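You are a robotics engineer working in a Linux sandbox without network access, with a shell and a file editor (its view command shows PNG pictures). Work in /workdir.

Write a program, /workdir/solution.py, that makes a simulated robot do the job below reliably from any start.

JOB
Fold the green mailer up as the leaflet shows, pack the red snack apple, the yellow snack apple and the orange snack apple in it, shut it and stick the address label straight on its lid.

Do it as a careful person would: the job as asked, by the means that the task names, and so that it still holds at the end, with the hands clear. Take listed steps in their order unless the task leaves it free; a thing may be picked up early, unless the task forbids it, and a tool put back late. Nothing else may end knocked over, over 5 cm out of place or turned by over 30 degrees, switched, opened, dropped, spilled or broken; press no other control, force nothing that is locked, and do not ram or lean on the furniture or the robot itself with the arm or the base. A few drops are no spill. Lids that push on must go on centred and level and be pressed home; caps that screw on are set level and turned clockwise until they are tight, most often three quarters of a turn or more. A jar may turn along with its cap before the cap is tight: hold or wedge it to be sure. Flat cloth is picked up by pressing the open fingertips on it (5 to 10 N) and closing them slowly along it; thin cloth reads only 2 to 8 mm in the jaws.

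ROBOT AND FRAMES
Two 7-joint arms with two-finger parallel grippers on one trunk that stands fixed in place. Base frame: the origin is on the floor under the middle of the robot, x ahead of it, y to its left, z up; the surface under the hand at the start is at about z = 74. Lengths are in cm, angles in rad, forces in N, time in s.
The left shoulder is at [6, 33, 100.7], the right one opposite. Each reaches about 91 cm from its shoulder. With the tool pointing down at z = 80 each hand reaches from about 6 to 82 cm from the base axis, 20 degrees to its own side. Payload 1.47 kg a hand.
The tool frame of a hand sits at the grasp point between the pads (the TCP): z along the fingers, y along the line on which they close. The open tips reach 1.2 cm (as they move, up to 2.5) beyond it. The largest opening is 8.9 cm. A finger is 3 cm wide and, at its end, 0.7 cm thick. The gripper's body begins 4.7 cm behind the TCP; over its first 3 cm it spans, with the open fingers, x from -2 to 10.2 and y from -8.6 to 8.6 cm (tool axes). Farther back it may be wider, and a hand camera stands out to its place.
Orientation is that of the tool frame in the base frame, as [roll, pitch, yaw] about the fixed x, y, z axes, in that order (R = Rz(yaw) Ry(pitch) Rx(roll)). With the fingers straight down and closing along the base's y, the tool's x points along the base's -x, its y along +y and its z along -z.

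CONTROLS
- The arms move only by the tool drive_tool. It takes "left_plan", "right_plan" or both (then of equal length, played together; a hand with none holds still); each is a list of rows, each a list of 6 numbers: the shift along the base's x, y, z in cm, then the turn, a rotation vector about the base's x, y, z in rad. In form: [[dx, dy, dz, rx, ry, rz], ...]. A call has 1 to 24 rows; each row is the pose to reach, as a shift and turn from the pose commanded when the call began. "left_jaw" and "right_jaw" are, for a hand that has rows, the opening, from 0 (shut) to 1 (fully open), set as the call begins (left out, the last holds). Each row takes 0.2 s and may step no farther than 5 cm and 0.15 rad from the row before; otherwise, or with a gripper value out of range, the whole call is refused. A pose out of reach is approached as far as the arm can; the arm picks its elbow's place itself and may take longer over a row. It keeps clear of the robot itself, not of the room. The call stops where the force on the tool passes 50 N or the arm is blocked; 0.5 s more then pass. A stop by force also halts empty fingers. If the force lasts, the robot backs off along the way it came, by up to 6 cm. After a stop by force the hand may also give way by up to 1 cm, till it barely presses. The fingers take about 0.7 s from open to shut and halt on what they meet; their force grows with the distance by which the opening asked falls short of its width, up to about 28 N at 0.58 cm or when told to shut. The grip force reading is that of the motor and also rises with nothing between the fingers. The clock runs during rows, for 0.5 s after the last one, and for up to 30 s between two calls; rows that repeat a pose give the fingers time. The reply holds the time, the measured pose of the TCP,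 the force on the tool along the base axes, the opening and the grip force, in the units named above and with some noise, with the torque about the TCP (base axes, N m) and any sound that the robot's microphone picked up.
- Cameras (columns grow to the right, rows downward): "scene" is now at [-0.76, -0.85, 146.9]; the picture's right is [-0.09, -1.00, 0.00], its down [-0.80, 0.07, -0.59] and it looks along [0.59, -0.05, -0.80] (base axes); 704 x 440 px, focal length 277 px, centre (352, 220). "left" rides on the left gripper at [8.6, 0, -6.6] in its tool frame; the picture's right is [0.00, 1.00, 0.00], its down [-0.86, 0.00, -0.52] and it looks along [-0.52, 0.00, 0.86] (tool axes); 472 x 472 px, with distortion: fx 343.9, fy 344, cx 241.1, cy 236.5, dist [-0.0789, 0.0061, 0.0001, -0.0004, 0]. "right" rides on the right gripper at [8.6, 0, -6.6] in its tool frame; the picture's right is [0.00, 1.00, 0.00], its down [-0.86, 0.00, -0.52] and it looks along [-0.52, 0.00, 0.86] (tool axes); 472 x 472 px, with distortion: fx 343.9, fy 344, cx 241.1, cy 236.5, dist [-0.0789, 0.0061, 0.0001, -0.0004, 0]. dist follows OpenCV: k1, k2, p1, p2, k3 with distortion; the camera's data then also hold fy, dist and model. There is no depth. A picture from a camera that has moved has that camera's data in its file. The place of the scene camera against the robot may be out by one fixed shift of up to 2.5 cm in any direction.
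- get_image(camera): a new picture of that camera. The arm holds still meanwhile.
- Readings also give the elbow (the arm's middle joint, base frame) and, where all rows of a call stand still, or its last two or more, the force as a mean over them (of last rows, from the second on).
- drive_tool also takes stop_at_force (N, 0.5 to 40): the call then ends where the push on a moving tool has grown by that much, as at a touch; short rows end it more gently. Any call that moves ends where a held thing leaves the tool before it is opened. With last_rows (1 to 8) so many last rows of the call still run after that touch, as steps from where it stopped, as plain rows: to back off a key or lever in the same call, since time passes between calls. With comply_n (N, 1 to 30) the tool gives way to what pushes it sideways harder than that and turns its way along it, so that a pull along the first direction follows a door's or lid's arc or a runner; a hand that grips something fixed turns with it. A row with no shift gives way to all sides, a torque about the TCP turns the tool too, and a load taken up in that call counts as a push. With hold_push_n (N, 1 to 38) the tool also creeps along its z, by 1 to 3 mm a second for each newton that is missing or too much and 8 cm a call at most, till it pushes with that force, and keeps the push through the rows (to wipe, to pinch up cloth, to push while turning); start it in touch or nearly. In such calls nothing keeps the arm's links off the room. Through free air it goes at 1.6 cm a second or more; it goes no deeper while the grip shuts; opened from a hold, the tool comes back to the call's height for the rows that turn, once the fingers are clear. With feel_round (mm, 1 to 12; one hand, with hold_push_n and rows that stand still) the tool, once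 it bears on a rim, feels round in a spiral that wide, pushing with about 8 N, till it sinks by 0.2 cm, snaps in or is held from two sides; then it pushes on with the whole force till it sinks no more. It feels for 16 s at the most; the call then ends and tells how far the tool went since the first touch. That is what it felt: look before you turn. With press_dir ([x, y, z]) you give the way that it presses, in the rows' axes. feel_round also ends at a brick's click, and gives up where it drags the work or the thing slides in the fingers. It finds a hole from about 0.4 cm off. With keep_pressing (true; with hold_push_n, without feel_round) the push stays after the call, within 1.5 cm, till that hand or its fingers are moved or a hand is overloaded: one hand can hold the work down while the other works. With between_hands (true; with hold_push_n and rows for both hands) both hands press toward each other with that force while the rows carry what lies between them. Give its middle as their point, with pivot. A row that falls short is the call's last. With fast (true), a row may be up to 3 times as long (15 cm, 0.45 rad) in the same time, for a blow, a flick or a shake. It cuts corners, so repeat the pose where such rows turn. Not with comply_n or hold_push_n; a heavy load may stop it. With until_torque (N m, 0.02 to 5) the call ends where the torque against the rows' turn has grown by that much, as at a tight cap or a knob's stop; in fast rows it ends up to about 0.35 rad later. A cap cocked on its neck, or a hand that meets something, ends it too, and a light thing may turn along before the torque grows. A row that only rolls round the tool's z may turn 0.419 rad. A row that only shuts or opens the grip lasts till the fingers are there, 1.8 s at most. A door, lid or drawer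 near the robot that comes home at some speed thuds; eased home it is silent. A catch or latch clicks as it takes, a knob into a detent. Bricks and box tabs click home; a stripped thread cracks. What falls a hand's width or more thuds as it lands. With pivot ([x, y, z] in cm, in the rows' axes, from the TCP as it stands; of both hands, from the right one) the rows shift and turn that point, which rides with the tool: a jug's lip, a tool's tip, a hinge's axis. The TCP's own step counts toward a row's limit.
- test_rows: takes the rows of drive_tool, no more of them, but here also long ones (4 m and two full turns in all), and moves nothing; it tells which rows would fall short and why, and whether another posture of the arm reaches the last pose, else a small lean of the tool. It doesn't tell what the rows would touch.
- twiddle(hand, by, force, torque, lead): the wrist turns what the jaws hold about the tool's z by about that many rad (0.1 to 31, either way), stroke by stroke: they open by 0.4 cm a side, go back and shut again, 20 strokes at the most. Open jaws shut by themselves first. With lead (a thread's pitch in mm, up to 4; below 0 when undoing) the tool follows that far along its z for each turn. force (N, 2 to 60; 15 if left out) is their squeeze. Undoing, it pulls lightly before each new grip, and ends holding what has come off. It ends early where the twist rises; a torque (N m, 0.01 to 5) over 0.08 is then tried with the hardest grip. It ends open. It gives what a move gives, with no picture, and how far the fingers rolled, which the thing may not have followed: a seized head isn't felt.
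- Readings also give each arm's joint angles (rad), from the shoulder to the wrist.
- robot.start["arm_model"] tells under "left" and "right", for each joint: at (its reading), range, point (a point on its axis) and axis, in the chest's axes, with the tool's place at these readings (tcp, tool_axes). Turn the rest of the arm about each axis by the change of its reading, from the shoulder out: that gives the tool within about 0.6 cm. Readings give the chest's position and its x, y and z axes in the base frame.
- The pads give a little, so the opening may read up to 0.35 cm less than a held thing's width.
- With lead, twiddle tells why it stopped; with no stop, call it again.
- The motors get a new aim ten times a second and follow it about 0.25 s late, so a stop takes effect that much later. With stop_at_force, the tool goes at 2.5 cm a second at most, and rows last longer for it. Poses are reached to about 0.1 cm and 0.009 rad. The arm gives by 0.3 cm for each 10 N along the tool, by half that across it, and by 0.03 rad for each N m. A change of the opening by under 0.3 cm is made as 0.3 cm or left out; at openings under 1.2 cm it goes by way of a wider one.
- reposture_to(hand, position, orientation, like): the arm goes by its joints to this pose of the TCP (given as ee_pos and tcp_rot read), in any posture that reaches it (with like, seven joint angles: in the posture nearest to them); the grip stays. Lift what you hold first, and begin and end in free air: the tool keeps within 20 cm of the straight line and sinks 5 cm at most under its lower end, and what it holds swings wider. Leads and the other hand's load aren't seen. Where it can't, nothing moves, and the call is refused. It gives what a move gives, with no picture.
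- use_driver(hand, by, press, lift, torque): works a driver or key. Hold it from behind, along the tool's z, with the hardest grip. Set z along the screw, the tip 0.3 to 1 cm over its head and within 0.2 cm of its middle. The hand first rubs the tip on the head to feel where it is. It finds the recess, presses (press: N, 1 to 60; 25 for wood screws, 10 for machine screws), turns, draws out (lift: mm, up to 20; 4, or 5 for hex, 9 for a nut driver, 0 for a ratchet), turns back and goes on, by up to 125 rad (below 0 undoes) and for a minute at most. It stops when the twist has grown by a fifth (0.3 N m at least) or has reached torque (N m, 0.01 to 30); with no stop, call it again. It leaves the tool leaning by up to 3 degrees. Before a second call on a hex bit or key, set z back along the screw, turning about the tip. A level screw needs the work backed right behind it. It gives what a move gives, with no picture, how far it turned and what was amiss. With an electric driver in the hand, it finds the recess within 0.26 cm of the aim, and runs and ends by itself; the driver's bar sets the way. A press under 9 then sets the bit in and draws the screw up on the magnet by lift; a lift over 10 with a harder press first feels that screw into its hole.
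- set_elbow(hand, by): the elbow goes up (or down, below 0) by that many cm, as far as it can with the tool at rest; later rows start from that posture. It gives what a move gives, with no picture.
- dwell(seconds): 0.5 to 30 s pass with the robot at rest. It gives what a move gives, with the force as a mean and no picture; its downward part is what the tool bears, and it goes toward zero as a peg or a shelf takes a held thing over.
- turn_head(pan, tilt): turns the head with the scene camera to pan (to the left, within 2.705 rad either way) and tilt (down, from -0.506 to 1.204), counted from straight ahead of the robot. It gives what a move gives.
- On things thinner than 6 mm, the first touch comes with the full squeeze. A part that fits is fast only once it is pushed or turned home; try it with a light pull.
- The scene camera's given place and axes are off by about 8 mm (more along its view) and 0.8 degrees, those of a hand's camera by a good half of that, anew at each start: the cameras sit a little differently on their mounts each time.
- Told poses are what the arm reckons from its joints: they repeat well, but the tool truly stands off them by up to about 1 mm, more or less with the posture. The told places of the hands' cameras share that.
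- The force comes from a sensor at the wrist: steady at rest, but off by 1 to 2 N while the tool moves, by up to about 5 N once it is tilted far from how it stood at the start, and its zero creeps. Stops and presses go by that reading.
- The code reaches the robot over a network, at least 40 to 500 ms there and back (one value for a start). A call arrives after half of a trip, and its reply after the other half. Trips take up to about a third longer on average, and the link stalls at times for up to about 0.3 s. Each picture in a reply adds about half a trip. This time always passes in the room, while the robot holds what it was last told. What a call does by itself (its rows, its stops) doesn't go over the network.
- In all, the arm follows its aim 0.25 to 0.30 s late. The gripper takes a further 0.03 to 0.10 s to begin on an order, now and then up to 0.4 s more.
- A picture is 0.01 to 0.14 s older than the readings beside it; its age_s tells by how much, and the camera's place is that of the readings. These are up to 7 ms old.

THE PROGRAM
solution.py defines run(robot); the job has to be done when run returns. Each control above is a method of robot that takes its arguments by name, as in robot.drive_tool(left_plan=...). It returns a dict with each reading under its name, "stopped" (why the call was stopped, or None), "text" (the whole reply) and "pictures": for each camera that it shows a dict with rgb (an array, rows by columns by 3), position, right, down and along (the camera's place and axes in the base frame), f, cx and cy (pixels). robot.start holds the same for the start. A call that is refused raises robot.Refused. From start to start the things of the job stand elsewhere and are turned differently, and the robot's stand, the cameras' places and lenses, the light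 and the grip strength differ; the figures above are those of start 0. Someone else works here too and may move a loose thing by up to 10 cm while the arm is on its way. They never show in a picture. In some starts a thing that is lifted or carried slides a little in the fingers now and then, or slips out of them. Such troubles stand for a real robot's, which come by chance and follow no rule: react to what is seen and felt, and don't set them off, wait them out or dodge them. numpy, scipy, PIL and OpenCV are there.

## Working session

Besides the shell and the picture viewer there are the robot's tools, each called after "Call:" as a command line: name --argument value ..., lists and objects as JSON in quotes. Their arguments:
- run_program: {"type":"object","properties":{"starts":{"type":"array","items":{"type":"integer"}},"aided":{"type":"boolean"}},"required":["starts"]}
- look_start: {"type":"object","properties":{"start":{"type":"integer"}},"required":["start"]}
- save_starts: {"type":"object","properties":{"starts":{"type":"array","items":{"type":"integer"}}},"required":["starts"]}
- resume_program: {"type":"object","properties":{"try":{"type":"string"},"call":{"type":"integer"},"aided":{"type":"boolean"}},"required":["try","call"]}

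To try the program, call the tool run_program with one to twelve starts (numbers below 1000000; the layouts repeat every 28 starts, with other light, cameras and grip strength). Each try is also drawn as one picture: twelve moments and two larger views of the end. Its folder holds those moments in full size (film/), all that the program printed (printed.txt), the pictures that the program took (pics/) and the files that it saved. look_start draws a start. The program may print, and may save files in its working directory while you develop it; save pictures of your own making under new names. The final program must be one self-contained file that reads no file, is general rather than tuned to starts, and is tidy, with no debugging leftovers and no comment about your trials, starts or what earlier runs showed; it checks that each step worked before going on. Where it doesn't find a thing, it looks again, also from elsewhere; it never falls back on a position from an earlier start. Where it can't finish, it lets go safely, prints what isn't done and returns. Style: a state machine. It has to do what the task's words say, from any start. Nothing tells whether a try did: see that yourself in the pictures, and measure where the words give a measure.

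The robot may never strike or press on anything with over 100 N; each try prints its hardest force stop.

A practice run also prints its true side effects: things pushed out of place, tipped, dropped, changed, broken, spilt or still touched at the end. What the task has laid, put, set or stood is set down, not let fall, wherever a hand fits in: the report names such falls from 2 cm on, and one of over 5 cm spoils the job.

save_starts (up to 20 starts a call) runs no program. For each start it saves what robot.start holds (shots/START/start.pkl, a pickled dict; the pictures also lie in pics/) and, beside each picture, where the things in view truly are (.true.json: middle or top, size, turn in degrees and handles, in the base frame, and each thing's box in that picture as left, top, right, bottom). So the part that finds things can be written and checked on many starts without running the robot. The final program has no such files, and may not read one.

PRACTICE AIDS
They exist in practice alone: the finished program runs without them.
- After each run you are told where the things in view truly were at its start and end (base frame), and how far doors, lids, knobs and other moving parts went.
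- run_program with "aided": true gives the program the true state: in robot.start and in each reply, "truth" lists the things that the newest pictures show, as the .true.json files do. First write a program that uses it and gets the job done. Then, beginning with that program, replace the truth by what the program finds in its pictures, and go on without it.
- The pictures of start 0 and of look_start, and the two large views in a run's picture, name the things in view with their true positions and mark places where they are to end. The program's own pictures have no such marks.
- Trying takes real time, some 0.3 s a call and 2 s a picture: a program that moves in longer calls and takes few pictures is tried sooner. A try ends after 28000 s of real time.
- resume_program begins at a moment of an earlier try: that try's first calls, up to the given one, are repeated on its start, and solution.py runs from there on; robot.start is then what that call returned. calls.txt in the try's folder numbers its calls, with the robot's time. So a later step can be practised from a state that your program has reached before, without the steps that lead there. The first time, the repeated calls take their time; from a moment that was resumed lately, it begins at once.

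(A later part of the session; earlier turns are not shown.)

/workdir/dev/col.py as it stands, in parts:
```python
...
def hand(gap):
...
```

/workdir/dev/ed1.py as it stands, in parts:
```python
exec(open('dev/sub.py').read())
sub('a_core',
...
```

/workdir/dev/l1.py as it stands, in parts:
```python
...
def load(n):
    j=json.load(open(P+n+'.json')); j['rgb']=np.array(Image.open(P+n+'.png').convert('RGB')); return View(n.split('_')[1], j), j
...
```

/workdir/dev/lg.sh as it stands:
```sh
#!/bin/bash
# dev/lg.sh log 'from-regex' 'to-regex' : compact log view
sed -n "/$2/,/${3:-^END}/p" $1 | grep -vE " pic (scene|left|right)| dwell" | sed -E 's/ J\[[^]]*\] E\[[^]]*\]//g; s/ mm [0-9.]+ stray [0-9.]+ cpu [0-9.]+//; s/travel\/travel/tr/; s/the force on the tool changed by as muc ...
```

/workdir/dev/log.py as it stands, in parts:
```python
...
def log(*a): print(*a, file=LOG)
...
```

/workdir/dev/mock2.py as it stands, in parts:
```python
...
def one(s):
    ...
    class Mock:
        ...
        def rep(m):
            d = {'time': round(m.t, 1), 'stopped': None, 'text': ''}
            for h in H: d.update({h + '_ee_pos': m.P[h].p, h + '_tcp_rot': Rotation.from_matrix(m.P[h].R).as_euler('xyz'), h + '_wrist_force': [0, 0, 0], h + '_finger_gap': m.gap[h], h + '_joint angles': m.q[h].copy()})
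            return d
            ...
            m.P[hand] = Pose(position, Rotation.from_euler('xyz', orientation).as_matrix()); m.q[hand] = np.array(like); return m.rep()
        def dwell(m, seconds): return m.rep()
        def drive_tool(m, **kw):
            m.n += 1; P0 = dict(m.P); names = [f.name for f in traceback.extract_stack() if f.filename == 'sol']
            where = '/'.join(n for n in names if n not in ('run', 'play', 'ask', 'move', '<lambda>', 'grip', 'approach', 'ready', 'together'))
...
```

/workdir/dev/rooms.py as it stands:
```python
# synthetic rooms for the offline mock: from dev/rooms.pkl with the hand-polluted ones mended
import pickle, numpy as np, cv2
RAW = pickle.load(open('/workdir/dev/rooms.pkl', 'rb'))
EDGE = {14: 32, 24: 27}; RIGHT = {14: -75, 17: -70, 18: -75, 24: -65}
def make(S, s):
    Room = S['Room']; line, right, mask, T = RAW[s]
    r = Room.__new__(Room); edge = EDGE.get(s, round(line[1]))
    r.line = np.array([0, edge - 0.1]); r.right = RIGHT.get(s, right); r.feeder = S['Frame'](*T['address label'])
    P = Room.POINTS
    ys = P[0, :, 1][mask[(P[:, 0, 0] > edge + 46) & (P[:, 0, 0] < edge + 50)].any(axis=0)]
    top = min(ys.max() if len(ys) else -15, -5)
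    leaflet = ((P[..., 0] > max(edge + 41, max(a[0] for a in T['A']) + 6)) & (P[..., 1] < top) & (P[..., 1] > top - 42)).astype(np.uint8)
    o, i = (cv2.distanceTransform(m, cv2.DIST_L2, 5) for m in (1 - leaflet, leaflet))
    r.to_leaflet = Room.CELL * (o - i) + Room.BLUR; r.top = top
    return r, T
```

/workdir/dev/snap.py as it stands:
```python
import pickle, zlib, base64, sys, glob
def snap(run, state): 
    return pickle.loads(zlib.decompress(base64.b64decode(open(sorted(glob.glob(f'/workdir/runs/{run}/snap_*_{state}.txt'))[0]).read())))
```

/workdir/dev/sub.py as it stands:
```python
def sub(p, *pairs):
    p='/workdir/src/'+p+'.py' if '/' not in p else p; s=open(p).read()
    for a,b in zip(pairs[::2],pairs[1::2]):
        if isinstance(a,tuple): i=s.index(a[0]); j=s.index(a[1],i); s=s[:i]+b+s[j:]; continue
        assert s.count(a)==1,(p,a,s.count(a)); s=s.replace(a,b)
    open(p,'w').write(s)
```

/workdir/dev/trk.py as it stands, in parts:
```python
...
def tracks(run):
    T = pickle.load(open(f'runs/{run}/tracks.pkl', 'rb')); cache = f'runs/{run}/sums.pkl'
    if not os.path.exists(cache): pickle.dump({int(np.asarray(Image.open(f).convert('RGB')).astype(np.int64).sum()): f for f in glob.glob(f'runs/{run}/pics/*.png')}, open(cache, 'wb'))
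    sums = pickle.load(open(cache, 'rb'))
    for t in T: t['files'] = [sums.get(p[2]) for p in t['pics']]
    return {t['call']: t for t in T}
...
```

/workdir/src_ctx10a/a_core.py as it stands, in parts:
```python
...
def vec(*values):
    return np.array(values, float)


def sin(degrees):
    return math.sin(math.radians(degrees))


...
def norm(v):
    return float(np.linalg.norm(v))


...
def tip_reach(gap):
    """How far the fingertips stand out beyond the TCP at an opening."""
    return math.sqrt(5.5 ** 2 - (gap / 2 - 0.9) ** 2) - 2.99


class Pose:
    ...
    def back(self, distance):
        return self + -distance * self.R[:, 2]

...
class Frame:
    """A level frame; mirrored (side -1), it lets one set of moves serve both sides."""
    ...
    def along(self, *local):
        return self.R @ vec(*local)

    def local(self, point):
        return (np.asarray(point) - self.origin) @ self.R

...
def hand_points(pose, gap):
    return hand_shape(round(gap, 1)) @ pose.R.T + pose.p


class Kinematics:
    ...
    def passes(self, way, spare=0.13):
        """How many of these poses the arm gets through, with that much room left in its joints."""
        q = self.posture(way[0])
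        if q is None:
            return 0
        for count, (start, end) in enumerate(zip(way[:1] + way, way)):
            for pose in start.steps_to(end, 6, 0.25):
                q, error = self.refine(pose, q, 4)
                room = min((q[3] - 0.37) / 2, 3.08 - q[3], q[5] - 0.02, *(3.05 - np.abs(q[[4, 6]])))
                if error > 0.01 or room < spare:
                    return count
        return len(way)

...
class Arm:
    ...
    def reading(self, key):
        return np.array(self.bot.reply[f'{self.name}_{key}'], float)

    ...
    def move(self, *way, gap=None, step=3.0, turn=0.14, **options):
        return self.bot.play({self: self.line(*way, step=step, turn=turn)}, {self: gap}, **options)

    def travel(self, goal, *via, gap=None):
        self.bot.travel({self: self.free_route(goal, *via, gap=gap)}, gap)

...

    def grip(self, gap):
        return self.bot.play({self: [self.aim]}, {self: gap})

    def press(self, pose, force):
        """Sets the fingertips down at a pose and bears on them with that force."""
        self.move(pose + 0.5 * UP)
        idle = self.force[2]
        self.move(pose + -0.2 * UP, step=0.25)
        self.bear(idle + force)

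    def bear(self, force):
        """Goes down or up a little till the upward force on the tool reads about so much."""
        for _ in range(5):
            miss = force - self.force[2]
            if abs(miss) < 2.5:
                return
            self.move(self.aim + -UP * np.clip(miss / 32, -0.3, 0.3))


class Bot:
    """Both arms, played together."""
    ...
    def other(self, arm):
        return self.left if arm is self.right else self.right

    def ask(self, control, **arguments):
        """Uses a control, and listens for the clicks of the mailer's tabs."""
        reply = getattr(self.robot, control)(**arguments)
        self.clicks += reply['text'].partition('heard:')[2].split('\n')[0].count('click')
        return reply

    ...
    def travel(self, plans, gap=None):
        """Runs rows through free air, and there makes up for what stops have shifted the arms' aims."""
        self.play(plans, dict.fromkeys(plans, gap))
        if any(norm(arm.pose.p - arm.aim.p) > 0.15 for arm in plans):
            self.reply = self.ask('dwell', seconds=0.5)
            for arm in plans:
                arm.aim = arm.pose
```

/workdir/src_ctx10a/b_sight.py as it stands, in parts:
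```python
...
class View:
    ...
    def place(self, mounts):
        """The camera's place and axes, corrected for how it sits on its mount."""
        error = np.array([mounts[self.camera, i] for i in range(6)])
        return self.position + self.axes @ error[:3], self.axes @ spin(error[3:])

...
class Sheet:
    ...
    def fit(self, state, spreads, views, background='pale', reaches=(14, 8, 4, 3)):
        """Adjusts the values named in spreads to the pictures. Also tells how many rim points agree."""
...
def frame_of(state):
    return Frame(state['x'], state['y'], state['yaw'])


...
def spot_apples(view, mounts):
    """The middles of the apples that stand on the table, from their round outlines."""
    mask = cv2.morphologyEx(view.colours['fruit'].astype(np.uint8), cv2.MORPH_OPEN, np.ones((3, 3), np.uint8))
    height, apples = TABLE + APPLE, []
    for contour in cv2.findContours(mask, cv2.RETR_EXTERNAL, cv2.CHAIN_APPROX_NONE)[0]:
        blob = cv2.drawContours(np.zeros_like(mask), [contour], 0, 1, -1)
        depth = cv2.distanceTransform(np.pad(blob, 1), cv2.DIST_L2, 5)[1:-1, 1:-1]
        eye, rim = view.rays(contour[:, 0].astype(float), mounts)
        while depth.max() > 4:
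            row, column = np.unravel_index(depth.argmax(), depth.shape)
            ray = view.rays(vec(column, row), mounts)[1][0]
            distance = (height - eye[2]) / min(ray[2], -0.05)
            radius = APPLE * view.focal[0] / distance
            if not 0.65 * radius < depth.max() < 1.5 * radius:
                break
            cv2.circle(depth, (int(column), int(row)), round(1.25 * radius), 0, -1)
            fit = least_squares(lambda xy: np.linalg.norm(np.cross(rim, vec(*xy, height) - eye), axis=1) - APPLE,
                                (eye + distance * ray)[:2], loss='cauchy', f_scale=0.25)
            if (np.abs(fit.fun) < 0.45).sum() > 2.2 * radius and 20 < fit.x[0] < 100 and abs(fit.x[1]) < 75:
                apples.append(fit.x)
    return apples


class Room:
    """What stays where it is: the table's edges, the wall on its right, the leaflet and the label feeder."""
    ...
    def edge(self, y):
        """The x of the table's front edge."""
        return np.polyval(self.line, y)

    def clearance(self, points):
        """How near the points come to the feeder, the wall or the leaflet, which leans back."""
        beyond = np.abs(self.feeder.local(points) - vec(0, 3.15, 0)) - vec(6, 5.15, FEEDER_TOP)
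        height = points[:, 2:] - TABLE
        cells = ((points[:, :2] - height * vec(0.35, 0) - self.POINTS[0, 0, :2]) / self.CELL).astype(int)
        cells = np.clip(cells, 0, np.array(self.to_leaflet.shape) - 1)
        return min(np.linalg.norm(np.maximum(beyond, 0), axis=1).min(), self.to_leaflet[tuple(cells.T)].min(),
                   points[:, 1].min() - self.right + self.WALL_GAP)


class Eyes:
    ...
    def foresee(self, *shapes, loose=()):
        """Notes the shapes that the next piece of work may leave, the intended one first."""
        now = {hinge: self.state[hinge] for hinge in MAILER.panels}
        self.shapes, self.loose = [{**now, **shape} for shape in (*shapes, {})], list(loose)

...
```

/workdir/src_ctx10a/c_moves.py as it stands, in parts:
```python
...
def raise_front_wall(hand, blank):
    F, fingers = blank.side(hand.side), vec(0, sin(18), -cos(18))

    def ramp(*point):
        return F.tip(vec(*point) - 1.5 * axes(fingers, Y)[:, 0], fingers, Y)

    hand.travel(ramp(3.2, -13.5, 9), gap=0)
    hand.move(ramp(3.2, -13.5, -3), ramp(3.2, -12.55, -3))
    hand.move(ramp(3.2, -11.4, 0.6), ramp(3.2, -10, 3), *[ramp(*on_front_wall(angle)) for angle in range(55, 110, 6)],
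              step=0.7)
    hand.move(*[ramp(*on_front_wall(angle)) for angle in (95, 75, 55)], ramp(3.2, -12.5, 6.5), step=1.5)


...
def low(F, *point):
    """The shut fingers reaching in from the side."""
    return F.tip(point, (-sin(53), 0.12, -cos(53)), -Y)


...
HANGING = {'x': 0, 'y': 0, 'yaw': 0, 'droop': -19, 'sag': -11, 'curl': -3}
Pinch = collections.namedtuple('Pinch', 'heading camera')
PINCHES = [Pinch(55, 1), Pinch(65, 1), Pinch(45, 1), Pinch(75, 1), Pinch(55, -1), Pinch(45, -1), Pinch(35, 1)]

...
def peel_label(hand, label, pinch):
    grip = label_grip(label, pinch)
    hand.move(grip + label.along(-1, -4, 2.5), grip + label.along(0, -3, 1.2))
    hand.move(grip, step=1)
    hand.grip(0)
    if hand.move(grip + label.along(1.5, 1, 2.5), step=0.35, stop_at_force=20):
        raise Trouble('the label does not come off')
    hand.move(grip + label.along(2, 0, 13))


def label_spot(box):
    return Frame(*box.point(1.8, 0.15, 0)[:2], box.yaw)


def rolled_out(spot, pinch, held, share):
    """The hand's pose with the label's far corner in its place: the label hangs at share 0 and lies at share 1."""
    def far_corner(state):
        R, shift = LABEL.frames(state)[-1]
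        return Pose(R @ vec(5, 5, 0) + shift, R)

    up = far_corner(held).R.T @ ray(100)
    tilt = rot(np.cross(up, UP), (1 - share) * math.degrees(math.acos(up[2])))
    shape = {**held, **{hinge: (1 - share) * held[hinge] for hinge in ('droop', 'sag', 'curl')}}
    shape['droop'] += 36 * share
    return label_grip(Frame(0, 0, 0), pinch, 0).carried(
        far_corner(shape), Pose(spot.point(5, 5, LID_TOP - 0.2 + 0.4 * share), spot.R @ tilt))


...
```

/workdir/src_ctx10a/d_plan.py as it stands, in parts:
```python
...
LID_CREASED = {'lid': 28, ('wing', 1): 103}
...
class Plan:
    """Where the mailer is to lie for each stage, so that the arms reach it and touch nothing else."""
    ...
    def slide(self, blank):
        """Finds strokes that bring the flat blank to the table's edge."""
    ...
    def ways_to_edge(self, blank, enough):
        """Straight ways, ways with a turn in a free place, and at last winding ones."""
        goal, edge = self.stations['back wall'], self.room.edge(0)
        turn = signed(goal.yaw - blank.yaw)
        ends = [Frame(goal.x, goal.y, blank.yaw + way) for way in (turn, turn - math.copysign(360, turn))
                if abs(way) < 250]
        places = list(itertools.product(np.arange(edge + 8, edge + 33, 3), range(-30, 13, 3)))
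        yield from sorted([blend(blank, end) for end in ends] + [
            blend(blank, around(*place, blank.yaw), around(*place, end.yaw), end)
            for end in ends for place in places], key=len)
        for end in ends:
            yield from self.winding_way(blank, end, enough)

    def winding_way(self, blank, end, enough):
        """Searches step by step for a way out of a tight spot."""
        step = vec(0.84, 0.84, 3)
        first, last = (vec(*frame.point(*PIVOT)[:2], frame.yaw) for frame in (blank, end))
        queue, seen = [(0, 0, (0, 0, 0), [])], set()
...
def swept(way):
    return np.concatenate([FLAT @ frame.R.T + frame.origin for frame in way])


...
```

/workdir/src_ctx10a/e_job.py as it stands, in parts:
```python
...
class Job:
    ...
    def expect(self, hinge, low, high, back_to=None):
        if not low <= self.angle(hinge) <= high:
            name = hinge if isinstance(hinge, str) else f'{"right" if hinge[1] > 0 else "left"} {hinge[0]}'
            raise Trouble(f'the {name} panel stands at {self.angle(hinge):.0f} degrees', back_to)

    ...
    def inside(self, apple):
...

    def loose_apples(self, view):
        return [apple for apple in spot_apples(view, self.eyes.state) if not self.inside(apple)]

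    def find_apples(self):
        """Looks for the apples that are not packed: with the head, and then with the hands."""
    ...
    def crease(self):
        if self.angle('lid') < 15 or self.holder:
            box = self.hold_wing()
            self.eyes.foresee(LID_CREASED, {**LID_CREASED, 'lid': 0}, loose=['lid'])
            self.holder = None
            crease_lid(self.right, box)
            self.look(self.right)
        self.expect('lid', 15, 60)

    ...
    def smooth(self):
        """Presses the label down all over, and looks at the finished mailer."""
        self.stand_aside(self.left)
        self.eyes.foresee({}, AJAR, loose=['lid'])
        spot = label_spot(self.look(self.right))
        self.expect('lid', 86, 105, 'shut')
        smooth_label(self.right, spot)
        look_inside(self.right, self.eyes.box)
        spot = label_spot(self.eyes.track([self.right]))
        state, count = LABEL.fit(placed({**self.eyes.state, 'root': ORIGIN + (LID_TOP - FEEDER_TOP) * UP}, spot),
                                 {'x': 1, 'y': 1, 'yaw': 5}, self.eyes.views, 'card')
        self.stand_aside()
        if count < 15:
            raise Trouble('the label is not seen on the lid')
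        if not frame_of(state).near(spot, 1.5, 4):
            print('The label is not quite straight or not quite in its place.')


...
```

```bash
cd /workdir && grep -E "^PLAN|TROUBLE|^==" runs/050_start18/log.txt | cut -c1-420; sed -n '/== front wall/,/TROUBLE/p' runs/050_start18/log.txt | grep -v " pic " | head -16 | cut -c1-230; echo; for s in 2 6 8 9 24 14; do grep "peel_label" runs/050_start$s/log.txt | grep -v grip | tail -n +3 | sed -E 's/ J\[.*E\[[^]]*\]//' | cut -c1-110 | sed "s/^/$s/"; done; for s in 2 6 8 9; do grep "stick/lay_label L" runs/050_start$s/log.txt | sed -n 2p | cut -c1-90; done
```

```text
== survey call 0 t=0 apples []
PLAN edge [ 0.   31.95] right -75.0 feeder [41.86 11.35 74.  ] -102.63767709378205 (41.8, 11.5, 81.5, -102.0, 0) [(37.6, -45.4, 76.5), (52.5, -40.3, 76.6), (54.7, -51.9, 76.6)] {'back wall': ('r', 40, -22, -90), 'front wall': ('l', 40, -22, -90), 'right ears': ('r', 42, -24, -90), 'left ears': ('l', 39, -30, -90), 'left flap': ('l', 54, -24, -110), 'left latch': ('l', 48, -16, -90), 'right flap': ('r', 51, -10, -100)
== slide call 17 t=43 apples [[37.8, -45.4], [37.1, 60.4], [37.1, 60.4], [37.1, 60.4], [37.1, 60.4], [37.1, 60.4], [52.5, -40.3], [54.8, -52.1]]
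TROUBLE slide there is no room to turn the blank
== slide call 19 t=43 apples [[37.8, -45.4], [37.1, 60.4], [37.1, 60.4], [37.1, 60.4], [37.1, 60.4], [37.1, 60.4], [52.5, -40.3], [54.8, -52.1]]
== back wall call 103 t=215 apples [[37.1, 60.4], [37.1, 60.4], [37.1, 60.4], [37.1, 60.4], [37.1, 60.4], [54.9, -60.0], [38.9, -60.0], [46.9, -62.0]]
== front wall call 129 t=259 apples [[33.4, 65.3], [31.8, 60.4], [31.8, 60.4], [39.2, -60.1], [47.3, -62.2], [55.0, -60.1]]
TROUBLE front wall the left arm fell short
== front wall call 156 t=305 apples [[33.4, 65.3], [31.8, 60.4], [31.8, 60.4], [39.2, -60.1], [47.3, -62.2], [55.0, -60.1]]
TROUBLE front wall the left arm fell short
== front wall call 182 t=342 apples [[39.2, -60.1], [38.4, 60.4], [38.4, 60.4], [38.4, 60.4], [47.3, -62.2], [55.0, -60.1]]
TROUBLE front wall the left arm fell short
== front wall call 129 t=259 apples [[33.4, 65.3], [31.8, 60.4], [31.8, 60.4], [39.2, -60.1], [47.3, -62.2], [55.0, -60.1]]
  131 266s lookout/travel/travel L [-16.69  -2.73  15.47] F[0 0 0] g0.0 J[ 2.   0.3 -1.1  2.   0.1  0.9  1.3] E[  6  22 128]
  132 268s lookout/travel/travel L [-17.94  -3.    17.02] F[0 0 0] g0.0 J[ 2.   0.3 -1.3  2.   0.3  1.1  2.2] E[  6  21 128]
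SEE 134 (39.56,-23.28,268.1) err [0.02 0.04 0.1 ] -0.1 tilt 0 mm 0.083 stray 0.000 cpu 0.2 | front=2 back=55
  135 273s pin_base/travel/travel R [-1.21  2.42 10.19] F[ 0  0 -1] g0.0 J[-0.5 -0.1  0.4  2.6  0.9  1.   0.9] E[  8 -32 130]
  136 275s front_wall/pin_base/press R [-1.26  2.4   1.68] F[0 1 0] g0.0 J[-0.5  0.2  0.4  2.6  1.   0.7  0.7] E[ 16 -35 129]
  137 276s front_wall/pin_base/press R [-1.22  2.45  1.19] F[ 0 -2  6] g0.0 J[-0.5  0.2  0.4  2.6  1.   0.7  0.6] E[ 16 -36 128]
  138 277s pin_base/press/bear R [-1.22  2.46  1.17] F[ 0 -4 14] g0.0 J[-0.5  0.2  0.4  2.6  1.   0.7  0.6] E[ 16 -36 128]
  139 278s pin_base/press/bear R [-1.22  2.46  1.16] F[ 0 -5 18] g0.0 J[-0.5  0.2  0.4  2.6  1.   0.7  0.6] E[ 16 -36 128]
SEE 141 (39.55,-23.27,268.1) err [0.03 0.05 0.1 ] -0.1 tilt 0 mm 0.158 stray 0.000 cpu 0.2 | front=2/1 back=55/54
  142 281s raise_front_wall/travel/travel L [ -3.89 -14.43   8.93] F[0 0 0] g0.0 J[ 2.1  0.5 -0.8  1.9  0.1  0.8  1.3] E[  1  16 124] r [-1.22  2.48  1.16] F[ 0 -5 18] g0.0 J[-0.5  0.2  0.4  2.6  1.   0.7  0.6] E[ 16 -36 128]
  143 282s dwell r [-1.22  2.48  1.16] F[ 0 -5 18] g0.0 J[-0.5  0.2  0.4  2.6  1.   0.7  0.6] E[ 16 -36 128]
  144 283s front_wall/raise_front_wall L [ -3.9  -14.42   8.76] F[ 0  0 -1] g0.0 J[ 2.1  0.5 -0.8  2.   0.1  0.8  1.3] E[  1  16 124] r [-1.22  2.49  1.16] F[ 0 -5 18] g0.0 J[-0.5  0.2  0.4  2.6  1.   0.7  0.6] E[ 16 -36 128]
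TROUBLE front wall the left arm fell short
== front wall call 156 t=305 apples [[33.4, 65.3], [31.8, 60.4], [31.8, 60.4], [39.2, -60.1], [47.3, -62.2], [55.0, -60.1]]
  159 308s lookout/travel/travel L [-18.07  -2.94  16.99] F[0 0 0] g0.0 J[ 1.6  0.1 -0.7  2.   0.1  1.   2.4] E[ 10  25 129]

2  472 787s peel/peel_label L [-42.96  -4.    11.42] F[-1  0 -1] g0.04
2  473 789s peel/peel_label L [-41.93  -4.59  21.9 ] F[-1  0 -1] g0.04
6  486 959s peel/peel_label L [-30.05  -0.93   9.3 ] F[-1  0 -1] g0.04 STOP stopped in row 5 (left hand): the f
6  504 999s peel/peel_label L [-27.85  -3.22   9.99] F[-1  0 -1] g4.45
6  505 1000s peel/peel_label L [-29.86  -1.08   8.83] F[ 0  1 -1] g4.45
6  507 1004s peel/peel_label L [-29.35   0.8   11.38] F[-1  0 -1] g0.04
6  508 1006s peel/peel_label L [-28.36   0.43  21.85] F[ 0  0 -1] g0.04
8  481 905s peel/peel_label L [-46.01   9.93  11.2 ] F[ 0 -1  0] g0.04
8  482 907s peel/peel_label L [-45.92   8.76  21.71] F[-1 -1  0] g0.04
9  491 908s peel/peel_label L [-52.11  -2.07  11.26] F[-1  3 -1] g0.03
9  492 909s peel/peel_label L [-52.    -3.21  21.78] F[-1  3 -1] g0.03
24  494 847s peel/peel_label L [-34.68 -14.39  11.36] F[0 0 0] g0.04
24  495 849s peel/peel_label L [-33.77 -15.1   21.82] F[0 0 0] g0.04
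14  464 842s peel/peel_label L [-29.11  -5.86  11.3 ] F[3 1 0] g0.03
14  465 843s peel/peel_label L [-28.21  -6.59  21.8 ] F[3 1 0] g0.03
  488 810s stick/lay_label L [-0.96 -3.67  8.98] F[-1  0 -1] g0.04 J[-0.   0.4  0.4  2.4  
  523 1030s stick/lay_label L [-1.19 -3.59  8.89] F[ 0  0 -1] g0.04 J[0.1 0.4 0.3 2.3 1.9 
  497 931s stick/lay_label L [-1.1  -3.42  8.81] F[ 0 -1  0] g0.04 J[-0.3  0.2  0.7  2.5  
  507 933s stick/lay_label L [-0.77 -3.52  8.89] F[-1  3 -1] g0.03 J[-0.2  0.4  0.6  2.4  
```

```bash
cd /workdir && sed -n 144,147p runs/050_start18/calls.txt | cut -c1-300; cat > dev/sum2.py <<'EOF'
# near-miss summary of logs: python3 dev/sum2.py runs/050_*
import sys, re, numpy as np, collections
for run in sys.argv[1:]:
    L = open(run + '/log.txt').read().split('\n'); state = ''; out = []; big = {}; clicks = collections.Counter(); states = collections.Counter(); hinge = {}; grips = 0; rest = {}
    for l in L:
        if l.startswith('=='): state = l[3:].split(' call')[0]; states[state] += 1; n = l.count('], [') + 1
        if l.startswith('== slide') and n > 3: out.append(f'{n} apples')
        if l.startswith('TROUBLE') or 'REFUSED' in l or 'Traceback' in l: out.append(l[:110])
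        if 'HEARD' in l: clicks[state + ':' + l.split('HEARD')[1].strip()[:24]] += 1
        if 'grip_lid/grip' in l: grips += 1
        m = re.match(r'  (\d+) \d+s (\S+) ', l)
        if m:
            for h, f in re.findall(r'([LRlr]) \[[^]]*\] F\[([^]]*)\]', l):
                f = np.linalg.norm([float(x) for x in f.split()]); w = m[2].split('/')
                known = any(k in l for k in ('steer_blank', 'together', 'sweep_back', 'front_wall', 'pin_base', 'press/bear', 'fold_front'))
                if f > (38 if known else 20 if h in 'lr' and 'wall' not in state else 24 if 'wall' in state else 16): big[state + '/' + w[-1] + h] = max(big.get(state + '/' + w[-1] + h, (0,)), (round(f), int(m[1])))
            if 'STOP' in l and 'changed by as much' not in l and 'the force on the tool' not in l and 'the f' not in l: out.append(f'{m[1]} {m[2]} ' + l.split('STOP')[1][:70])
        if l.startswith('SEE'):
            m = re.search(r'SEE (\d+) .* err \[([^]]*)\] (\S+) tilt (\d+)', l)
            if m:
                e = [float(x) for x in m[2].split()]
                if np.hypot(*e[:2]) > 0.5 or abs(float(m[3])) > 2 or int(m[4]) > 2: out.append(f'SEE {m[1]} {state} err {e[:2]} {m[3]} tilt {m[4]}')
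            for k, a, b in re.findall(r'(\w+)=(-?\d+)/(-?\d+)', l):
                if abs(int(a) - int(b)) > (5 if k in ('front', 'back', 'lid') else 12) and 'E' not in k and not (k[1:] in ('top', 'inner')): hinge[f'{state}:{k}'] = f'{a}/{b}'
    print('##', run[5:], L[-2], 'grips', grips, {k: v for k, v in states.items() if v > (4 if k == 'pack' else 1)})
    for o in out[:12]: print('   ', o)
    if big: print('    F', big)
    if hinge: print('    H', hinge)
    print('    heard', dict(clicks))
EOF
python3 dev/sum2.py runs/050_start{2,6,8,9,14,16,24} | cut -c1-330
```

```text
144 283.4 s drive_tool
145 284.5 s drive_tool
146 285.8 s drive_tool
147 288.0 s drive_tool
## 050_start2 END 546 881.1 grips 4 {}
    210 latch/latch_side  stopped in row 2 (left hand): the held thing left the tool; the comma
    heard {'left latch:click, click': 1, 'right latch:click, click': 1}
## 050_start6 END 582 1120.7 grips 4 {'peel': 2}
    TROUBLE peel the label does not come off
    heard {'left latch:click, click': 1, 'right latch:click, click': 1}
## 050_start8 END 555 1012.7 grips 4 {}
    249 stand_aside/let_go/leave_lid  stopped in row 5 (right hand): the arm was blocked; the commanded pos
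    heard {'left latch:click, click': 1, 'right latch:click, click': 1}
## 050_start9 END 564 1009.5 grips 4 {}
    H {'crease:Rwing': '172/104', 'shut:Rwing': '172/104', 'smooth:lid': '86/92'}
    heard {'left latch:click, click': 1, 'right latch:click, click': 1}
## 050_start14 END 538 942.6 grips 4 {}
    206 latch/latch_side  stopped in row 1 (left hand): the held thing left the tool; the comma
    208 latch/latch_side  stopped in row 1 (left hand): the held thing left the tool; the comma
    441 shut/shut_lid  stopped in row 3 (right hand): the held thing left the tool; the comm
    F {'stick/lay_labelL': (30, 481), 'stick/travell': (29, 482), 'stick/dabl': (26, 483)}
    heard {'left latch:click, click': 1, 'right latch:click, click': 1}
## 050_start16 END 475 819.9 grips 4 {'shut': 3}
    TROUBLE shut the left arm cannot reach [62. -9. 89.]
    TROUBLE shut the left arm cannot reach [62. -9. 89.]
    TROUBLE shut the left arm cannot reach [62. -9. 89.]
    H {'crease:lid': '32/26', 'shut:lid': '32/26'}
    heard {'left latch:click, click': 1, 'right latch:click, click': 1}
## 050_start24 END 568 944.6 grips 5 {}
    heard {'left latch:click, click': 1, 'right latch:click, click': 1}
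```

```bash
cd /workdir && cat > /tmp/e1.py <<'EOF'
exec(open('dev/sub.py').read())
sub('a_core', '''                room = min((q[3] - 0.37) / 2, 3.08 - q[3], q[5] - 0.02, *(3.05 - np.abs(q[[4, 6]])))
                if error > 0.01 or room < spare:
''', '''                if error > 0.01 or q[3] < 0.72 or min(3.08 - q[3], q[5] - 0.02, *(3.05 - np.abs(q[[4, 6]]))) < spare:
''', '''    def grip(self, gap):
        return self.bot.play''', '''    def raise_elbow(self):
        """Brings an elbow that has wandered to the side upright again, while the other hand keeps its press."""
        other, (_, lift, roll) = self.bot.other(self), self.reading('joint angles')[:3]
        if abs(math.sin(lift) * math.sin(roll)) > 0.2:
            force = other.force[2]
            self.bot.reply = self.bot.ask('set_elbow', hand=self.name, by=8)
            self.aim, other.aim = self.pose, other.pose
            other.bear(force)

    def grip(self, gap):
        return self.bot.play''')
sub('c_moves', '''    hand.travel(ramp(3.2, -13.5, 9), gap=0)
''', '''    hand.travel(ramp(3.2, -13.5, 9), gap=0)
    hand.raise_elbow()
''', 'Pinch(45, 1), Pinch(75, 1), ', 'Pinch(45, 1), ', '''    if hand.move(grip + label.along(1.5, 1, 2.5), step=0.35, stop_at_force=20):
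''', '''    if all(hand.move(grip + label.along(1.5, 1, 2.5), step=0.35, stop_at_force=20) for _ in range(3)):
''', '''    shape['droop'] += 36 * share
''', '''    shape['droop'] += 36 * share
    shape['sag'] += 8 * share
''')
sub('d_plan', '''    def bear(self, force):
        pass
''', '''    def bear(self, force):
        pass

    def raise_elbow(self):
        pass
''')
sub('b_sight', '''            if (np.abs(fit.fun) < 0.45).sum() > 2.2 * radius and 20 < fit.x[0] < 100 and abs(fit.x[1]) < 75:
''', '''            if (np.abs(fit.fun) < 0.45).sum() > 2.2 * radius and all(norm(fit.x - other) > 3 for other in apples):
''', '''    def clearance(self, points):
        """How near the points come to the feeder''', '''    def on_table(self, place):
        return 0 < place[0] - self.edge(place[1]) < 70 and 0 < place[1] - self.right < 127

    def clearance(self, points):
        """How near the points come to the feeder''')
sub('e_job', '''        return [apple for apple in spot_apples(view, self.eyes.state) if not self.inside(apple)]
''', '''        return [apple for apple in spot_apples(view, self.eyes.state)
                if self.room.on_table(apple) and not self.inside(apple)]
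''', '''            self.eyes.foresee(LID_CREASED, {**LID_CREASED, 'lid': 0}, loose=['lid'])
''', '''            self.eyes.state['wing', 1] = LID_CREASED['wing', 1]
            self.eyes.foresee(LID_CREASED, loose=['lid'])
''', "self.expect('lid', 86, 105, 'shut')", "self.expect('lid', 78, 105, 'shut')")
EOF
python3 /tmp/e1.py; cat >> dev/snap.py <<'EOF'
def scene(run, state):
    S = snap(run, state); r = Room.__new__(Room); vars(r).update(S['room']); r.feeder = Frame(*S['feeder']); sh = Room.POINTS.shape[:2]
    m = np.unpackbits(S['leaflet'])[:sh[0] * sh[1]].reshape(sh); r.to_leaflet = Room.CELL * (cv2.distanceTransform(1 - m, cv2.DIST_L2, 5) - cv2.distanceTransform(m, cv2.DIST_L2, 5)) + Room.BLUR
    class R: pass
    rb = R(); rb.start = pickle.load(open('/workdir/shots/7/start.pkl', 'rb'))
    return S, Bot(rb, None), r
exec(''.join(open(f'/workdir/src/{n}.py').read() for n in ('a_core', 'b_sight', 'c_moves', 'd_plan')))
np.set_printoptions(precision=1, suppress=True, linewidth=170)
EOF
cat > /tmp/t.py <<'EOF'
exec(open('dev/snap.py').read())
import time
box = Frame(45.2, -5.4, -100.7); spot = label_spot(box)
for pinch in PINCHES:
    P = rolled_out(spot, pinch, HANGING, 1); pts = box.local(hand_points(P, 0)); low = pts[np.argsort(pts[:, 2])[:4]]
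    print(pinch, 'tip', box.local(P.back(-tip_reach(0)).p), 'low', low.round(1).tolist())
S, bot, room = scene('050_start18', 'slide'); p = Plan(bot, room); blank = frame_of(S['eyes']); goal = p.stations['back wall']
print({k: (round(b.x), b.y, b.yaw) for k, b in p.stations.items()}, room.clearance(swept([blank])))
rng = np.random.default_rng(0)
for k in range(8):
    b = Frame(blank.x + rng.normal() * .1, blank.y + rng.normal() * .1, blank.yaw + rng.normal() * .3); t = time.time()
    try: st = p.slide(b); print(round(time.time() - t), [([(x.arm.name[0], x.notch, x.side, x.camera) for x in f], len(fr), round(fr[-1].yaw)) for f, fr in st])
    except Trouble as e: print(e)
EOF
python3 /tmp/t.py; grep "steer_blank\|poise_at_notches" runs/050_start18/log.txt | sed -E 's/ J\[[^]]*\] E\[[^]]*\]//g' | cut -c1-150 | head -30
```

```text
Pinch(heading=55, camera=1) tip [-0.7 -3.6  9. ] low [[-1.8, -2.9, 7.8], [-6.5, -7.4, 8.0], [-9.5, -10.1, 8.2], [-5.2, -5.8, 8.6]]
Pinch(heading=65, camera=1) tip [-0.7 -3.7  9.1] low [[-10.2, -9.0, 7.5], [-6.9, -6.7, 7.6], [-1.5, -2.9, 7.8], [-5.4, -5.3, 8.2]]
Pinch(heading=45, camera=1) tip [-0.7 -3.5  8.9] low [[-2.0, -3.0, 7.9], [-6.0, -8.0, 8.4], [-8.6, -11.2, 8.8], [-4.9, -6.3, 8.9]]
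Pinch(heading=55, camera=-1) tip [-0.7 -3.6  9. ] low [[-12.9, -1.5, 6.3], [-14.9, -2.7, 7.5], [-10.5, -3.9, 7.8], [-1.8, -2.9, 7.8]]
Pinch(heading=45, camera=-1) tip [-0.7 -3.5  8.9] low [[-13.3, -3.1, 7.5], [-2.0, -3.0, 7.9], [-6.0, -8.0, 8.4], [-10.5, -5.2, 8.7]]
Pinch(heading=35, camera=1) tip [-0.7 -3.3  8.8] low [[-2.2, -3.0, 7.9], [0.6, -4.4, 8.6], [-5.4, -8.6, 8.7], [-2.0, -2.1, 9.0]]
  59 141s approach/poise_at_notches/travel L [14.86 13.66  9.11] F[0 0 0] g0.0 R [-14.82  13.7    9.04] F[0 0 0] g0.0
  63 144s slide/steer_blank L [14.79 13.67  2.06] F[0 0 0] g0.0 R [-14.83  13.67   2.05] F[0 0 0] g0.0
  64 146s slide/steer_blank L [14.73 13.66  0.24] F[0 0 0] g0.0 R [-14.83  13.66   0.18] F[0 0 0] g0.0
  65 148s slide/steer_blank L [13.05 13.1   0.03] F[4 1 7] g0.0 R [-13.03  13.05  -0.01] F[-5  1  9] g0.0
  66 154s slide/steer_blank L [-6.94 28.3   0.02] F[ 4 -2  7] g0.0 R [-31.57  20.91   0.01] F[ 2  8 15] g0.0
  67 156s slide/steer_blank L [-12.54  32.03   0.02] F[ 5 -1  8] g0.0 R [-31.1   14.19   0.  ] F[-3  7 13] g0.0
  68 158s slide/steer_blank L [-11.58  33.89   0.08] F[0 0 0] g0.0 R [-32.68  13.05   0.11] F[0 0 0] g0.0
  69 159s slide/steer_blank L [-11.56  33.92   9.  ] F[ 0  0 -1] g0.0 R [-32.62  13.08   9.04] F[0 0 0] g0.0
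  75 169s approach/poise_at_notches/travel L [18.12 -7.85  9.07] F[-1  0  0] g0.0 R [-11.36  25.81   9.01] F[0 0 0] g0.0
  79 171s slide/steer_blank L [18.09 -7.83  2.09] F[0 0 0] g0.0 R [-11.41  25.89   2.  ] F[0 0 0] g0.0
  80 173s slide/steer_blank L [18.05 -7.78  0.21] F[0 0 0] g0.0 R [-11.35  25.78   0.16] F[0 0 0] g0.0
  81 175s slide/steer_blank L [17.11 -6.88  0.01] F[ 3 -2  6] g0.0 R [-10.65  25.05   0.  ] F[-3  4  9] g0.0
  82 180s slide/steer_blank L [19.75 17.26 -0.37] F[0 0 0] g0.0 R [-20.6    4.97  -0.01] F[-1  6 10] g0.0
  83 182s slide/steer_blank L [21.08 17.77  0.19] F[0 0 0] g0.0 R [-21.56   4.29   0.07] F[0 0 0] g0.0
  84 183s slide/steer_blank L [21.05 17.79  9.08] F[ 0  0 -1] g0.0 R [-21.54   4.34   8.97] F[0 0 0] g0.0
  90 197s approach/poise_at_notches/travel L [-18.1   -7.8    9.05] F[ 0  0 -1] g0.0 R [11.31 25.87  8.99] F[0 0 0] g0.0
  94 199s slide/steer_blank L [-18.12  -7.72   2.13] F[0 0 0] g0.0 R [11.23 25.83  1.99] F[0 0 0] g0.0
  95 201s slide/steer_blank L [-18.11  -7.76   0.22] F[0 0 0] g0.0 R [11.26 25.93  0.19] F[0 0 0] g0.0
  96 203s slide/steer_blank L [-17.22  -6.74   0.01] F[-2 -3  6] g0.0 R [10.22 25.37  0.  ] F[ 5  3 10] g0.0
  97 208s slide/steer_blank L [  7.1  -14.01   0.02] F[-4 -3  8] g0.0 R [-12.99  23.16   0.02] F[ 5  3 10] g0.0
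  98 211s slide/steer_blank L [ 11.52 -17.42   0.02] F[-1  5  8] g0.0 R [-14.61  15.64   0.01] F[-1  5  8] g0.0
  99 213s slide/steer_blank L [ 12.21 -19.08   0.16] F[-1  0  0] g0.0 R [-14.88  16.57   0.18] F[0 0 0] g0.0
  100 215s slide/steer_blank L [ 12.18 -19.03   9.07] F[0 0 0] g0.0 R [-14.9   16.65   9.  ] F[0 0 0] g0.0Traceback (most recent call last):
  File "/tmp/t.py", line 7, in <module>
    S, bot, room = scene('050_start18', 'slide'); p = Plan(bot, room); blank = frame_of(S['eyes']); goal = p.stations['back wall']
                                                      ~~~~^^^^^^^^^^^
  File "<string>", line 1544, in __init__
  File "<string>", line 1556, in lay_out
  File "<string>", line 1586, in add
  File "<string>", line 1452, in __init__
  File "<string>", line 1472, in both
  File "<string>", line 1493, in ear_work
  File "<string>", line 1065, in fold_ears
TypeError: 'numpy.ndarray' object is not callable
```

```bash
cd /workdir && sed -i '3,6d' /tmp/t.py && python3 /tmp/t.py
```

```text
{'back wall': (40, -22, -90), 'front wall': (40, -22, -90), 'right ears': (42, -24, -90), 'left ears': (39, -28, -90), 'left flap': (54, -24, -110), 'left latch': (48, -16, -90), 'right flap': (51, -10, -100), 'right latch': (51, -10, -100), 'pack': (48, -10, -90), 'close': (45, -18, -100)} 1.1716419970302225
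6 [([('l', 'wing', 1, -1), ('r', 'wing', -1, 1)], 34, 127), ([('r', 'tuck', -1, 1), ('l', 'flap', 1, -1)], 23, 192), ([('r', 'tuck', 1, 1), ('l', 'flap', -1, -1)], 32, 270)]
7 [([('l', 'wing', 1, -1), ('r', 'wing', -1, 1)], 33, 49), ([('l', 'tuck', 1, 1), ('r', 'flap', -1, -1)], 17, 2), ([('l', 'tuck', -1, -1), ('r', 'flap', 1, 1)], 25, -69), ([('r', 'wing', 1, 1), ('l', 'wing', -1, -1)], 15, -90)]
there is no room to turn the blank
7 [([('l', 'wing', 1, -1), ('r', 'wing', -1, 1)], 33, 49), ([('l', 'tuck', 1, 1), ('r', 'flap', -1, -1)], 17, 2), ([('l', 'tuck', -1, -1), ('r', 'flap', 1, 1)], 25, -69), ([('r', 'wing', 1, 1), ('l', 'wing', -1, -1)], 15, -90)]
7 [([('l', 'wing', 1, -1), ('r', 'wing', -1, 1)], 33, 49), ([('l', 'tuck', 1, 1), ('r', 'flap', -1, -1)], 17, 2), ([('l', 'tuck', -1, -1), ('r', 'flap', 1, 1)], 25, -69), ([('r', 'wing', 1, 1), ('l', 'wing', -1, -1)], 15, -90)]
7 [([('l', 'wing', 1, -1), ('r', 'wing', -1, 1)], 33, 49), ([('l', 'tuck', 1, 1), ('r', 'flap', -1, -1)], 17, 2), ([('l', 'tuck', -1, -1), ('r', 'flap', 1, 1)], 25, -69), ([('r', 'wing', 1, 1), ('l', 'wing', -1, -1)], 15, -90)]
there is no room to turn the blank
there is no room to turn the blank
```

```bash
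cd /workdir && cat > /tmp/e1.py <<'EOF'
exec(open('dev/sub.py').read())
sub('d_plan', '''        for end in ends:
            yield from self.winding_way(blank, end, enough)

    def winding_way(self, blank, end, enough):
        """Searches step by step for a way out of a tight spot."""
        step = vec(0.84, 0.84, 3)
''', '''        for turn, end in itertools.product((3, 1.5, 4.5, 2), ends):
            yield from self.winding_way(blank, end, enough, vec(0.84, 0.84, turn))

    def winding_way(self, blank, end, enough, step):
        """Searches step by step, in x, y and yaw, for a way out of a tight spot."""
''')
EOF
python3 /tmp/e1.py; python3 /tmp/t.py | cut -c1-200
```

```text
{'back wall': (40, -22, -90), 'front wall': (40, -22, -90), 'right ears': (42, -24, -90), 'left ears': (39, -28, -90), 'left flap': (54, -24, -110), 'left latch': (48, -16, -90), 'right flap': (51, -1
6 [([('l', 'wing', 1, -1), ('r', 'wing', -1, 1)], 34, 127), ([('r', 'tuck', -1, 1), ('l', 'flap', 1, -1)], 23, 192), ([('r', 'tuck', 1, 1), ('l', 'flap', -1, -1)], 32, 270)]
7 [([('l', 'wing', 1, -1), ('r', 'wing', -1, 1)], 33, 49), ([('l', 'tuck', 1, 1), ('r', 'flap', -1, -1)], 17, 2), ([('l', 'tuck', -1, -1), ('r', 'flap', 1, 1)], 25, -69), ([('r', 'wing', 1, 1), ('l', 
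17 [([('l', 'wing', 1, -1), ('r', 'wing', -1, 1)], 20, 131), ([('r', 'tuck', -1, 1), ('l', 'flap', 1, -1)], 16, 198), ([('r', 'tuck', 1, 1), ('l', 'flap', -1, -1)], 7, 225), ([('r', 'wing', 1, 1), ('l
6 [([('l', 'wing', 1, -1), ('r', 'wing', -1, 1)], 33, 49), ([('l', 'tuck', 1, 1), ('r', 'flap', -1, -1)], 17, 2), ([('l', 'tuck', -1, -1), ('r', 'flap', 1, 1)], 25, -69), ([('r', 'wing', 1, 1), ('l', 
7 [([('l', 'wing', 1, -1), ('r', 'wing', -1, 1)], 33, 49), ([('l', 'tuck', 1, 1), ('r', 'flap', -1, -1)], 17, 2), ([('l', 'tuck', -1, -1), ('r', 'flap', 1, 1)], 25, -69), ([('r', 'wing', 1, 1), ('l', 
7 [([('l', 'wing', 1, -1), ('r', 'wing', -1, 1)], 33, 49), ([('l', 'tuck', 1, 1), ('r', 'flap', -1, -1)], 17, 2), ([('l', 'tuck', -1, -1), ('r', 'flap', 1, 1)], 25, -69), ([('r', 'wing', 1, 1), ('l', 
16 [([('l', 'wing', 1, -1), ('r', 'wing', -1, 1)], 19, 131), ([('r', 'tuck', -1, 1), ('l', 'flap', 1, -1)], 13, 185), ([('r', 'tuck', -1, -1), ('l', 'flap', 1, 1)], 4, 199), ([('r', 'tuck', 1, 1), ('l
there is no room to turn the blank
```

```bash
cd /workdir && cat > dev/moved.py <<'EOF'
# did somebody move things? compares true apple places with the belief at each state
import sys, pickle, re, numpy as np, ast
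for run in sys.argv[1:]:
    T = pickle.load(open(run + '/tracks.pkl', 'rb')); L = open(run + '/log.txt').read()
    beliefs = [(int(c), ast.literal_eval(a)) for c, a in re.findall(r'== .* call (\d+) t=\d+ apples (.*)', L)]
    known = np.array([a for _, b in beliefs for a in b]); odd = {}
    for t in T:
        for a in t['truth'].get('A', []):
            M = t['truth'].get('M') or (t['after']['x'], t['after']['y'])
            if np.linalg.norm(known - a[:2], axis=1).min() > 1.2 and np.hypot(a[0] - M[0], a[1] - M[1]) > 8 and a[2] < 78: odd.setdefault(a, t['call'])
    jumps = [(t['call'], round(float(np.hypot(t['after']['x'] - t['before']['x'], t['after']['y'] - t['before']['y'])), 1)) for t in T[1:] if np.hypot(t['after']['x'] - t['before']['x'], t['after']['y'] - t['before']['y']) > 1.5]
    labs = {t['truth']['L'][:2] for t in T if 'L' in t['truth'] and abs(t['truth']['L'][2] - 81.5) < .05}
    print(run[5:], odd, 'jumps', jumps, labs if len(labs) > 1 else '')
EOF
python3 dev/moved.py runs/049_* runs/050_* | cut -c1-220
```

```text
049_start0 {} jumps [] 
049_start1 {} jumps [] 
049_start10 {} jumps [] 
049_start12 {} jumps [(32, 3.8), (530, 3.0)] 
049_start14 {} jumps [(155, 1.9), (161, 1.6), (260, 2.9), (279, 2.6), (318, 2.9), (344, 1.8)] 
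049_start3 {} jumps [(491, 2.1)] 
049_start7 {} jumps [] 
049_start8 {} jumps [] 
050_start14 {} jumps [(504, 2.2)] 
050_start16 {} jumps [] {(45.8, 29.0), (45.8, 29.1)}
050_start18 {} jumps [] 
050_start2 {} jumps [] 
050_start24 {} jumps [] 
050_start6 {} jumps [] {(59.5, 22.9), (59.4, 23.1)}
050_start8 {} jumps [] 
050_start9 {} jumps [] 
```

```bash
cd /workdir && W=150 dev/lg.sh runs/049_start12/log.txt '== slide' '== back wall' | head -40; grep -E "^SEE (16|17|18|530|52.) " runs/049_start12/log.txt | cut -c1-120
```

```text
== slide call 17 t=40 apples [[37.8, -35.3], [46.4, -42.4], [63.2, -45.4]]
 20 51s approach/poise_at_notches/travel L [-14.85 13.72 9.35] F[0 0 0] g0.0 R [14.75 13.64 9.07] F[0 0 0] g0.0
SEE 23 (56.65,-8.22,-104.9) err [0.18 -0. 0.1 ] -0.1 tilt 0 | 
 24 54s slide/steer_blank L [-14.86 13.69 2.29] F[0 0 0] g0.0 R [14.85 13.61 2.08] F[0 0 0] g0.0
 25 56s slide/steer_blank L [-14.83 13.72 0.4 ] F[0 0 0] g0.0 R [14.83 13.62 0.31] F[0 0 0] g0.0
 26 58s slide/steer_blank L [-12.95 13.23 0.1 ] F[-1 0 3] g0.0 R [12.91 13.16 0.04] F[2 0 3] g0.0
 27 62s slide/steer_blank L [-19.49 -8.55 0.26] F[0 3 9] g0.0 R [5.44 -2.22 0.03] F[3 2 4] g0.0
 28 63s slide/steer_blank L [-21.41 -8.9 0.27] F[2 0 4] g0.0 R [7.13 -1.27 0.25] F[0 0 0] g0.0
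 29 65s slide/steer_blank L [-21.52 -8.81 9.11] F[0 0 0] g0.0 R [7.1 -1.27 9.04] F[0 0 0] g0.0
SEE 32 (41.98,3.17,-97.7) err [0.17 0.04 0.2 ] -0.3 tilt 0 | 
TROUBLE slide the blank did not follow the fingers
 33 67s back_off/grip L [-13.13 10.02 9.06] F[0 0 0] g3.0
 34 69s back_off L [-13.16 9.95 22.99] F[0 0 0] g3.0
 35 70s back_off/grip R [16.2 13.91 9. ] F[0 0 0] g3.0
 36 72s back_off R [16.26 13.86 23.01] F[0 0 0] g3.0
 37 75s stand_aside/tr L [-33.78 -9.62 38.58] F[1 0 0] g3.0
 38 78s stand_aside/tr R [41.43 0.53 38.55] F[0 1 0] g3.0
SEE 39 (41.91,3.13,-97.7) err [0.12 0.1 0.2 ] -0.3 tilt 0 | 
 40 81s lookout/tr R [17.92 -3.03 17.01] F[1 1 0] g0.0
SEE 42 (41.92,3.11,-97.6) err [0.09 0.1 0.2 ] -0.4 tilt 0 | 
 43 84s stand_aside/tr R [41.29 0.58 38.57] F[0 1 0] g0.0
== slide call 43 t=84 apples [[37.8, -35.3], [46.4, -42.4], [63.2, -45.4]]
 46 88s approach/poise_at_notches/travel L [-14.85 13.71 8.99] F[0 0 0] g0.0 R [14.78 13.64 9.03] F[0 0 0] g0.0
SEE 49 (41.97,3.15,-97.7) err [0.15 0.05 0.2 ] -0.3 tilt 0 | 
 50 90s slide/steer_blank L [-14.88 13.71 2.07] F[0 0 0] g0.0 R [14.84 13.58 2.04] F[0 0 0] g0.0
 51 92s slide/steer_blank L [-14.87 13.69 0.2 ] F[0 0 0] g0.0 R [14.72 13.68 0.2 ] F[0 0 0] g0.0
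 52 94s slide/steer_blank L [-13.01 13.3 -0.02] F[-3 0 5] g0.0 R [12.9 13.23 0.03] F[4 0 6] g0.0
 53 95s slide/steer_blank L [-11.21 9.94 -0.01] F[-3 2 4] g0.0 R [14.24 13.13 0.02] F[-1 -1 5] g0.0
 54 96s slide/steer_blank L [-13.17 10.02 0.13] F[0 0 0] g0.0 R [16.22 13.87 0.1 ] F[0 0 0] g0.0
 55 98s slide/steer_blank L [-13.18 10.03 9.1 ] F[0 0 0] g0.0 R [16.19 13.91 9.04] F[0 1 0] g0.0
SEE 58 (40.28,1.23,-89.8) err [0.13 0.01 0.2 ] -0.2 tilt 0 | 
== back wall call 58 t=98 apples [[37.8, -35.3], [46.4, -42.4], [63.2, -45.4]]
SEE 16 (56.54,-8.33,-104.8) err [0.05 0.07 0.1 ] -0.2 tilt 0  cpu 0.4 | 
SEE 530 (44.64,-4.12,-99.1) err [0.17 0.09 0.1 ] 0.1 tilt 0 mm 0.843 stray 0.000 cpu 0.4 | front=90/89 back=88/91 lid=96
```

```bash
cd /workdir && python3 - <<'EOF'
exec(open('dev/sub.py').read())
sub('/workdir/dev/mock2.py', "        def dwell(m, seconds): return m.rep()\n", "        def dwell(m, seconds): return m.rep()\n        def set_elbow(m, hand, by): return m.rep()\n")
EOF
cat > dev/mockall.sh <<'EOF'
#!/bin/bash
cd /workdir; (python3 dev/mock2.py $(seq 0 2 27) > /tmp/m0.txt 2>&1 & python3 dev/mock2.py $(seq 1 2 27) > /tmp/m1.txt 2>&1; wait)
cat /tmp/m0.txt /tmp/m1.txt | sed -E 's/^ +back wall.*(close.*)/     \1/; s/: sim.*parks/ parks/; s/ cpu.*//' | tr -s ' ' | tr '\n' ' ' | sed 's/== /\n/g' | cut -c1-260; echo
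EOF
chmod +x dev/mockall.sh; dev/mockall.sh
```

```text
Still running in the background as job /tmp/bash_jobs.1000/d65d7e166bc5 (pid 10629).
```

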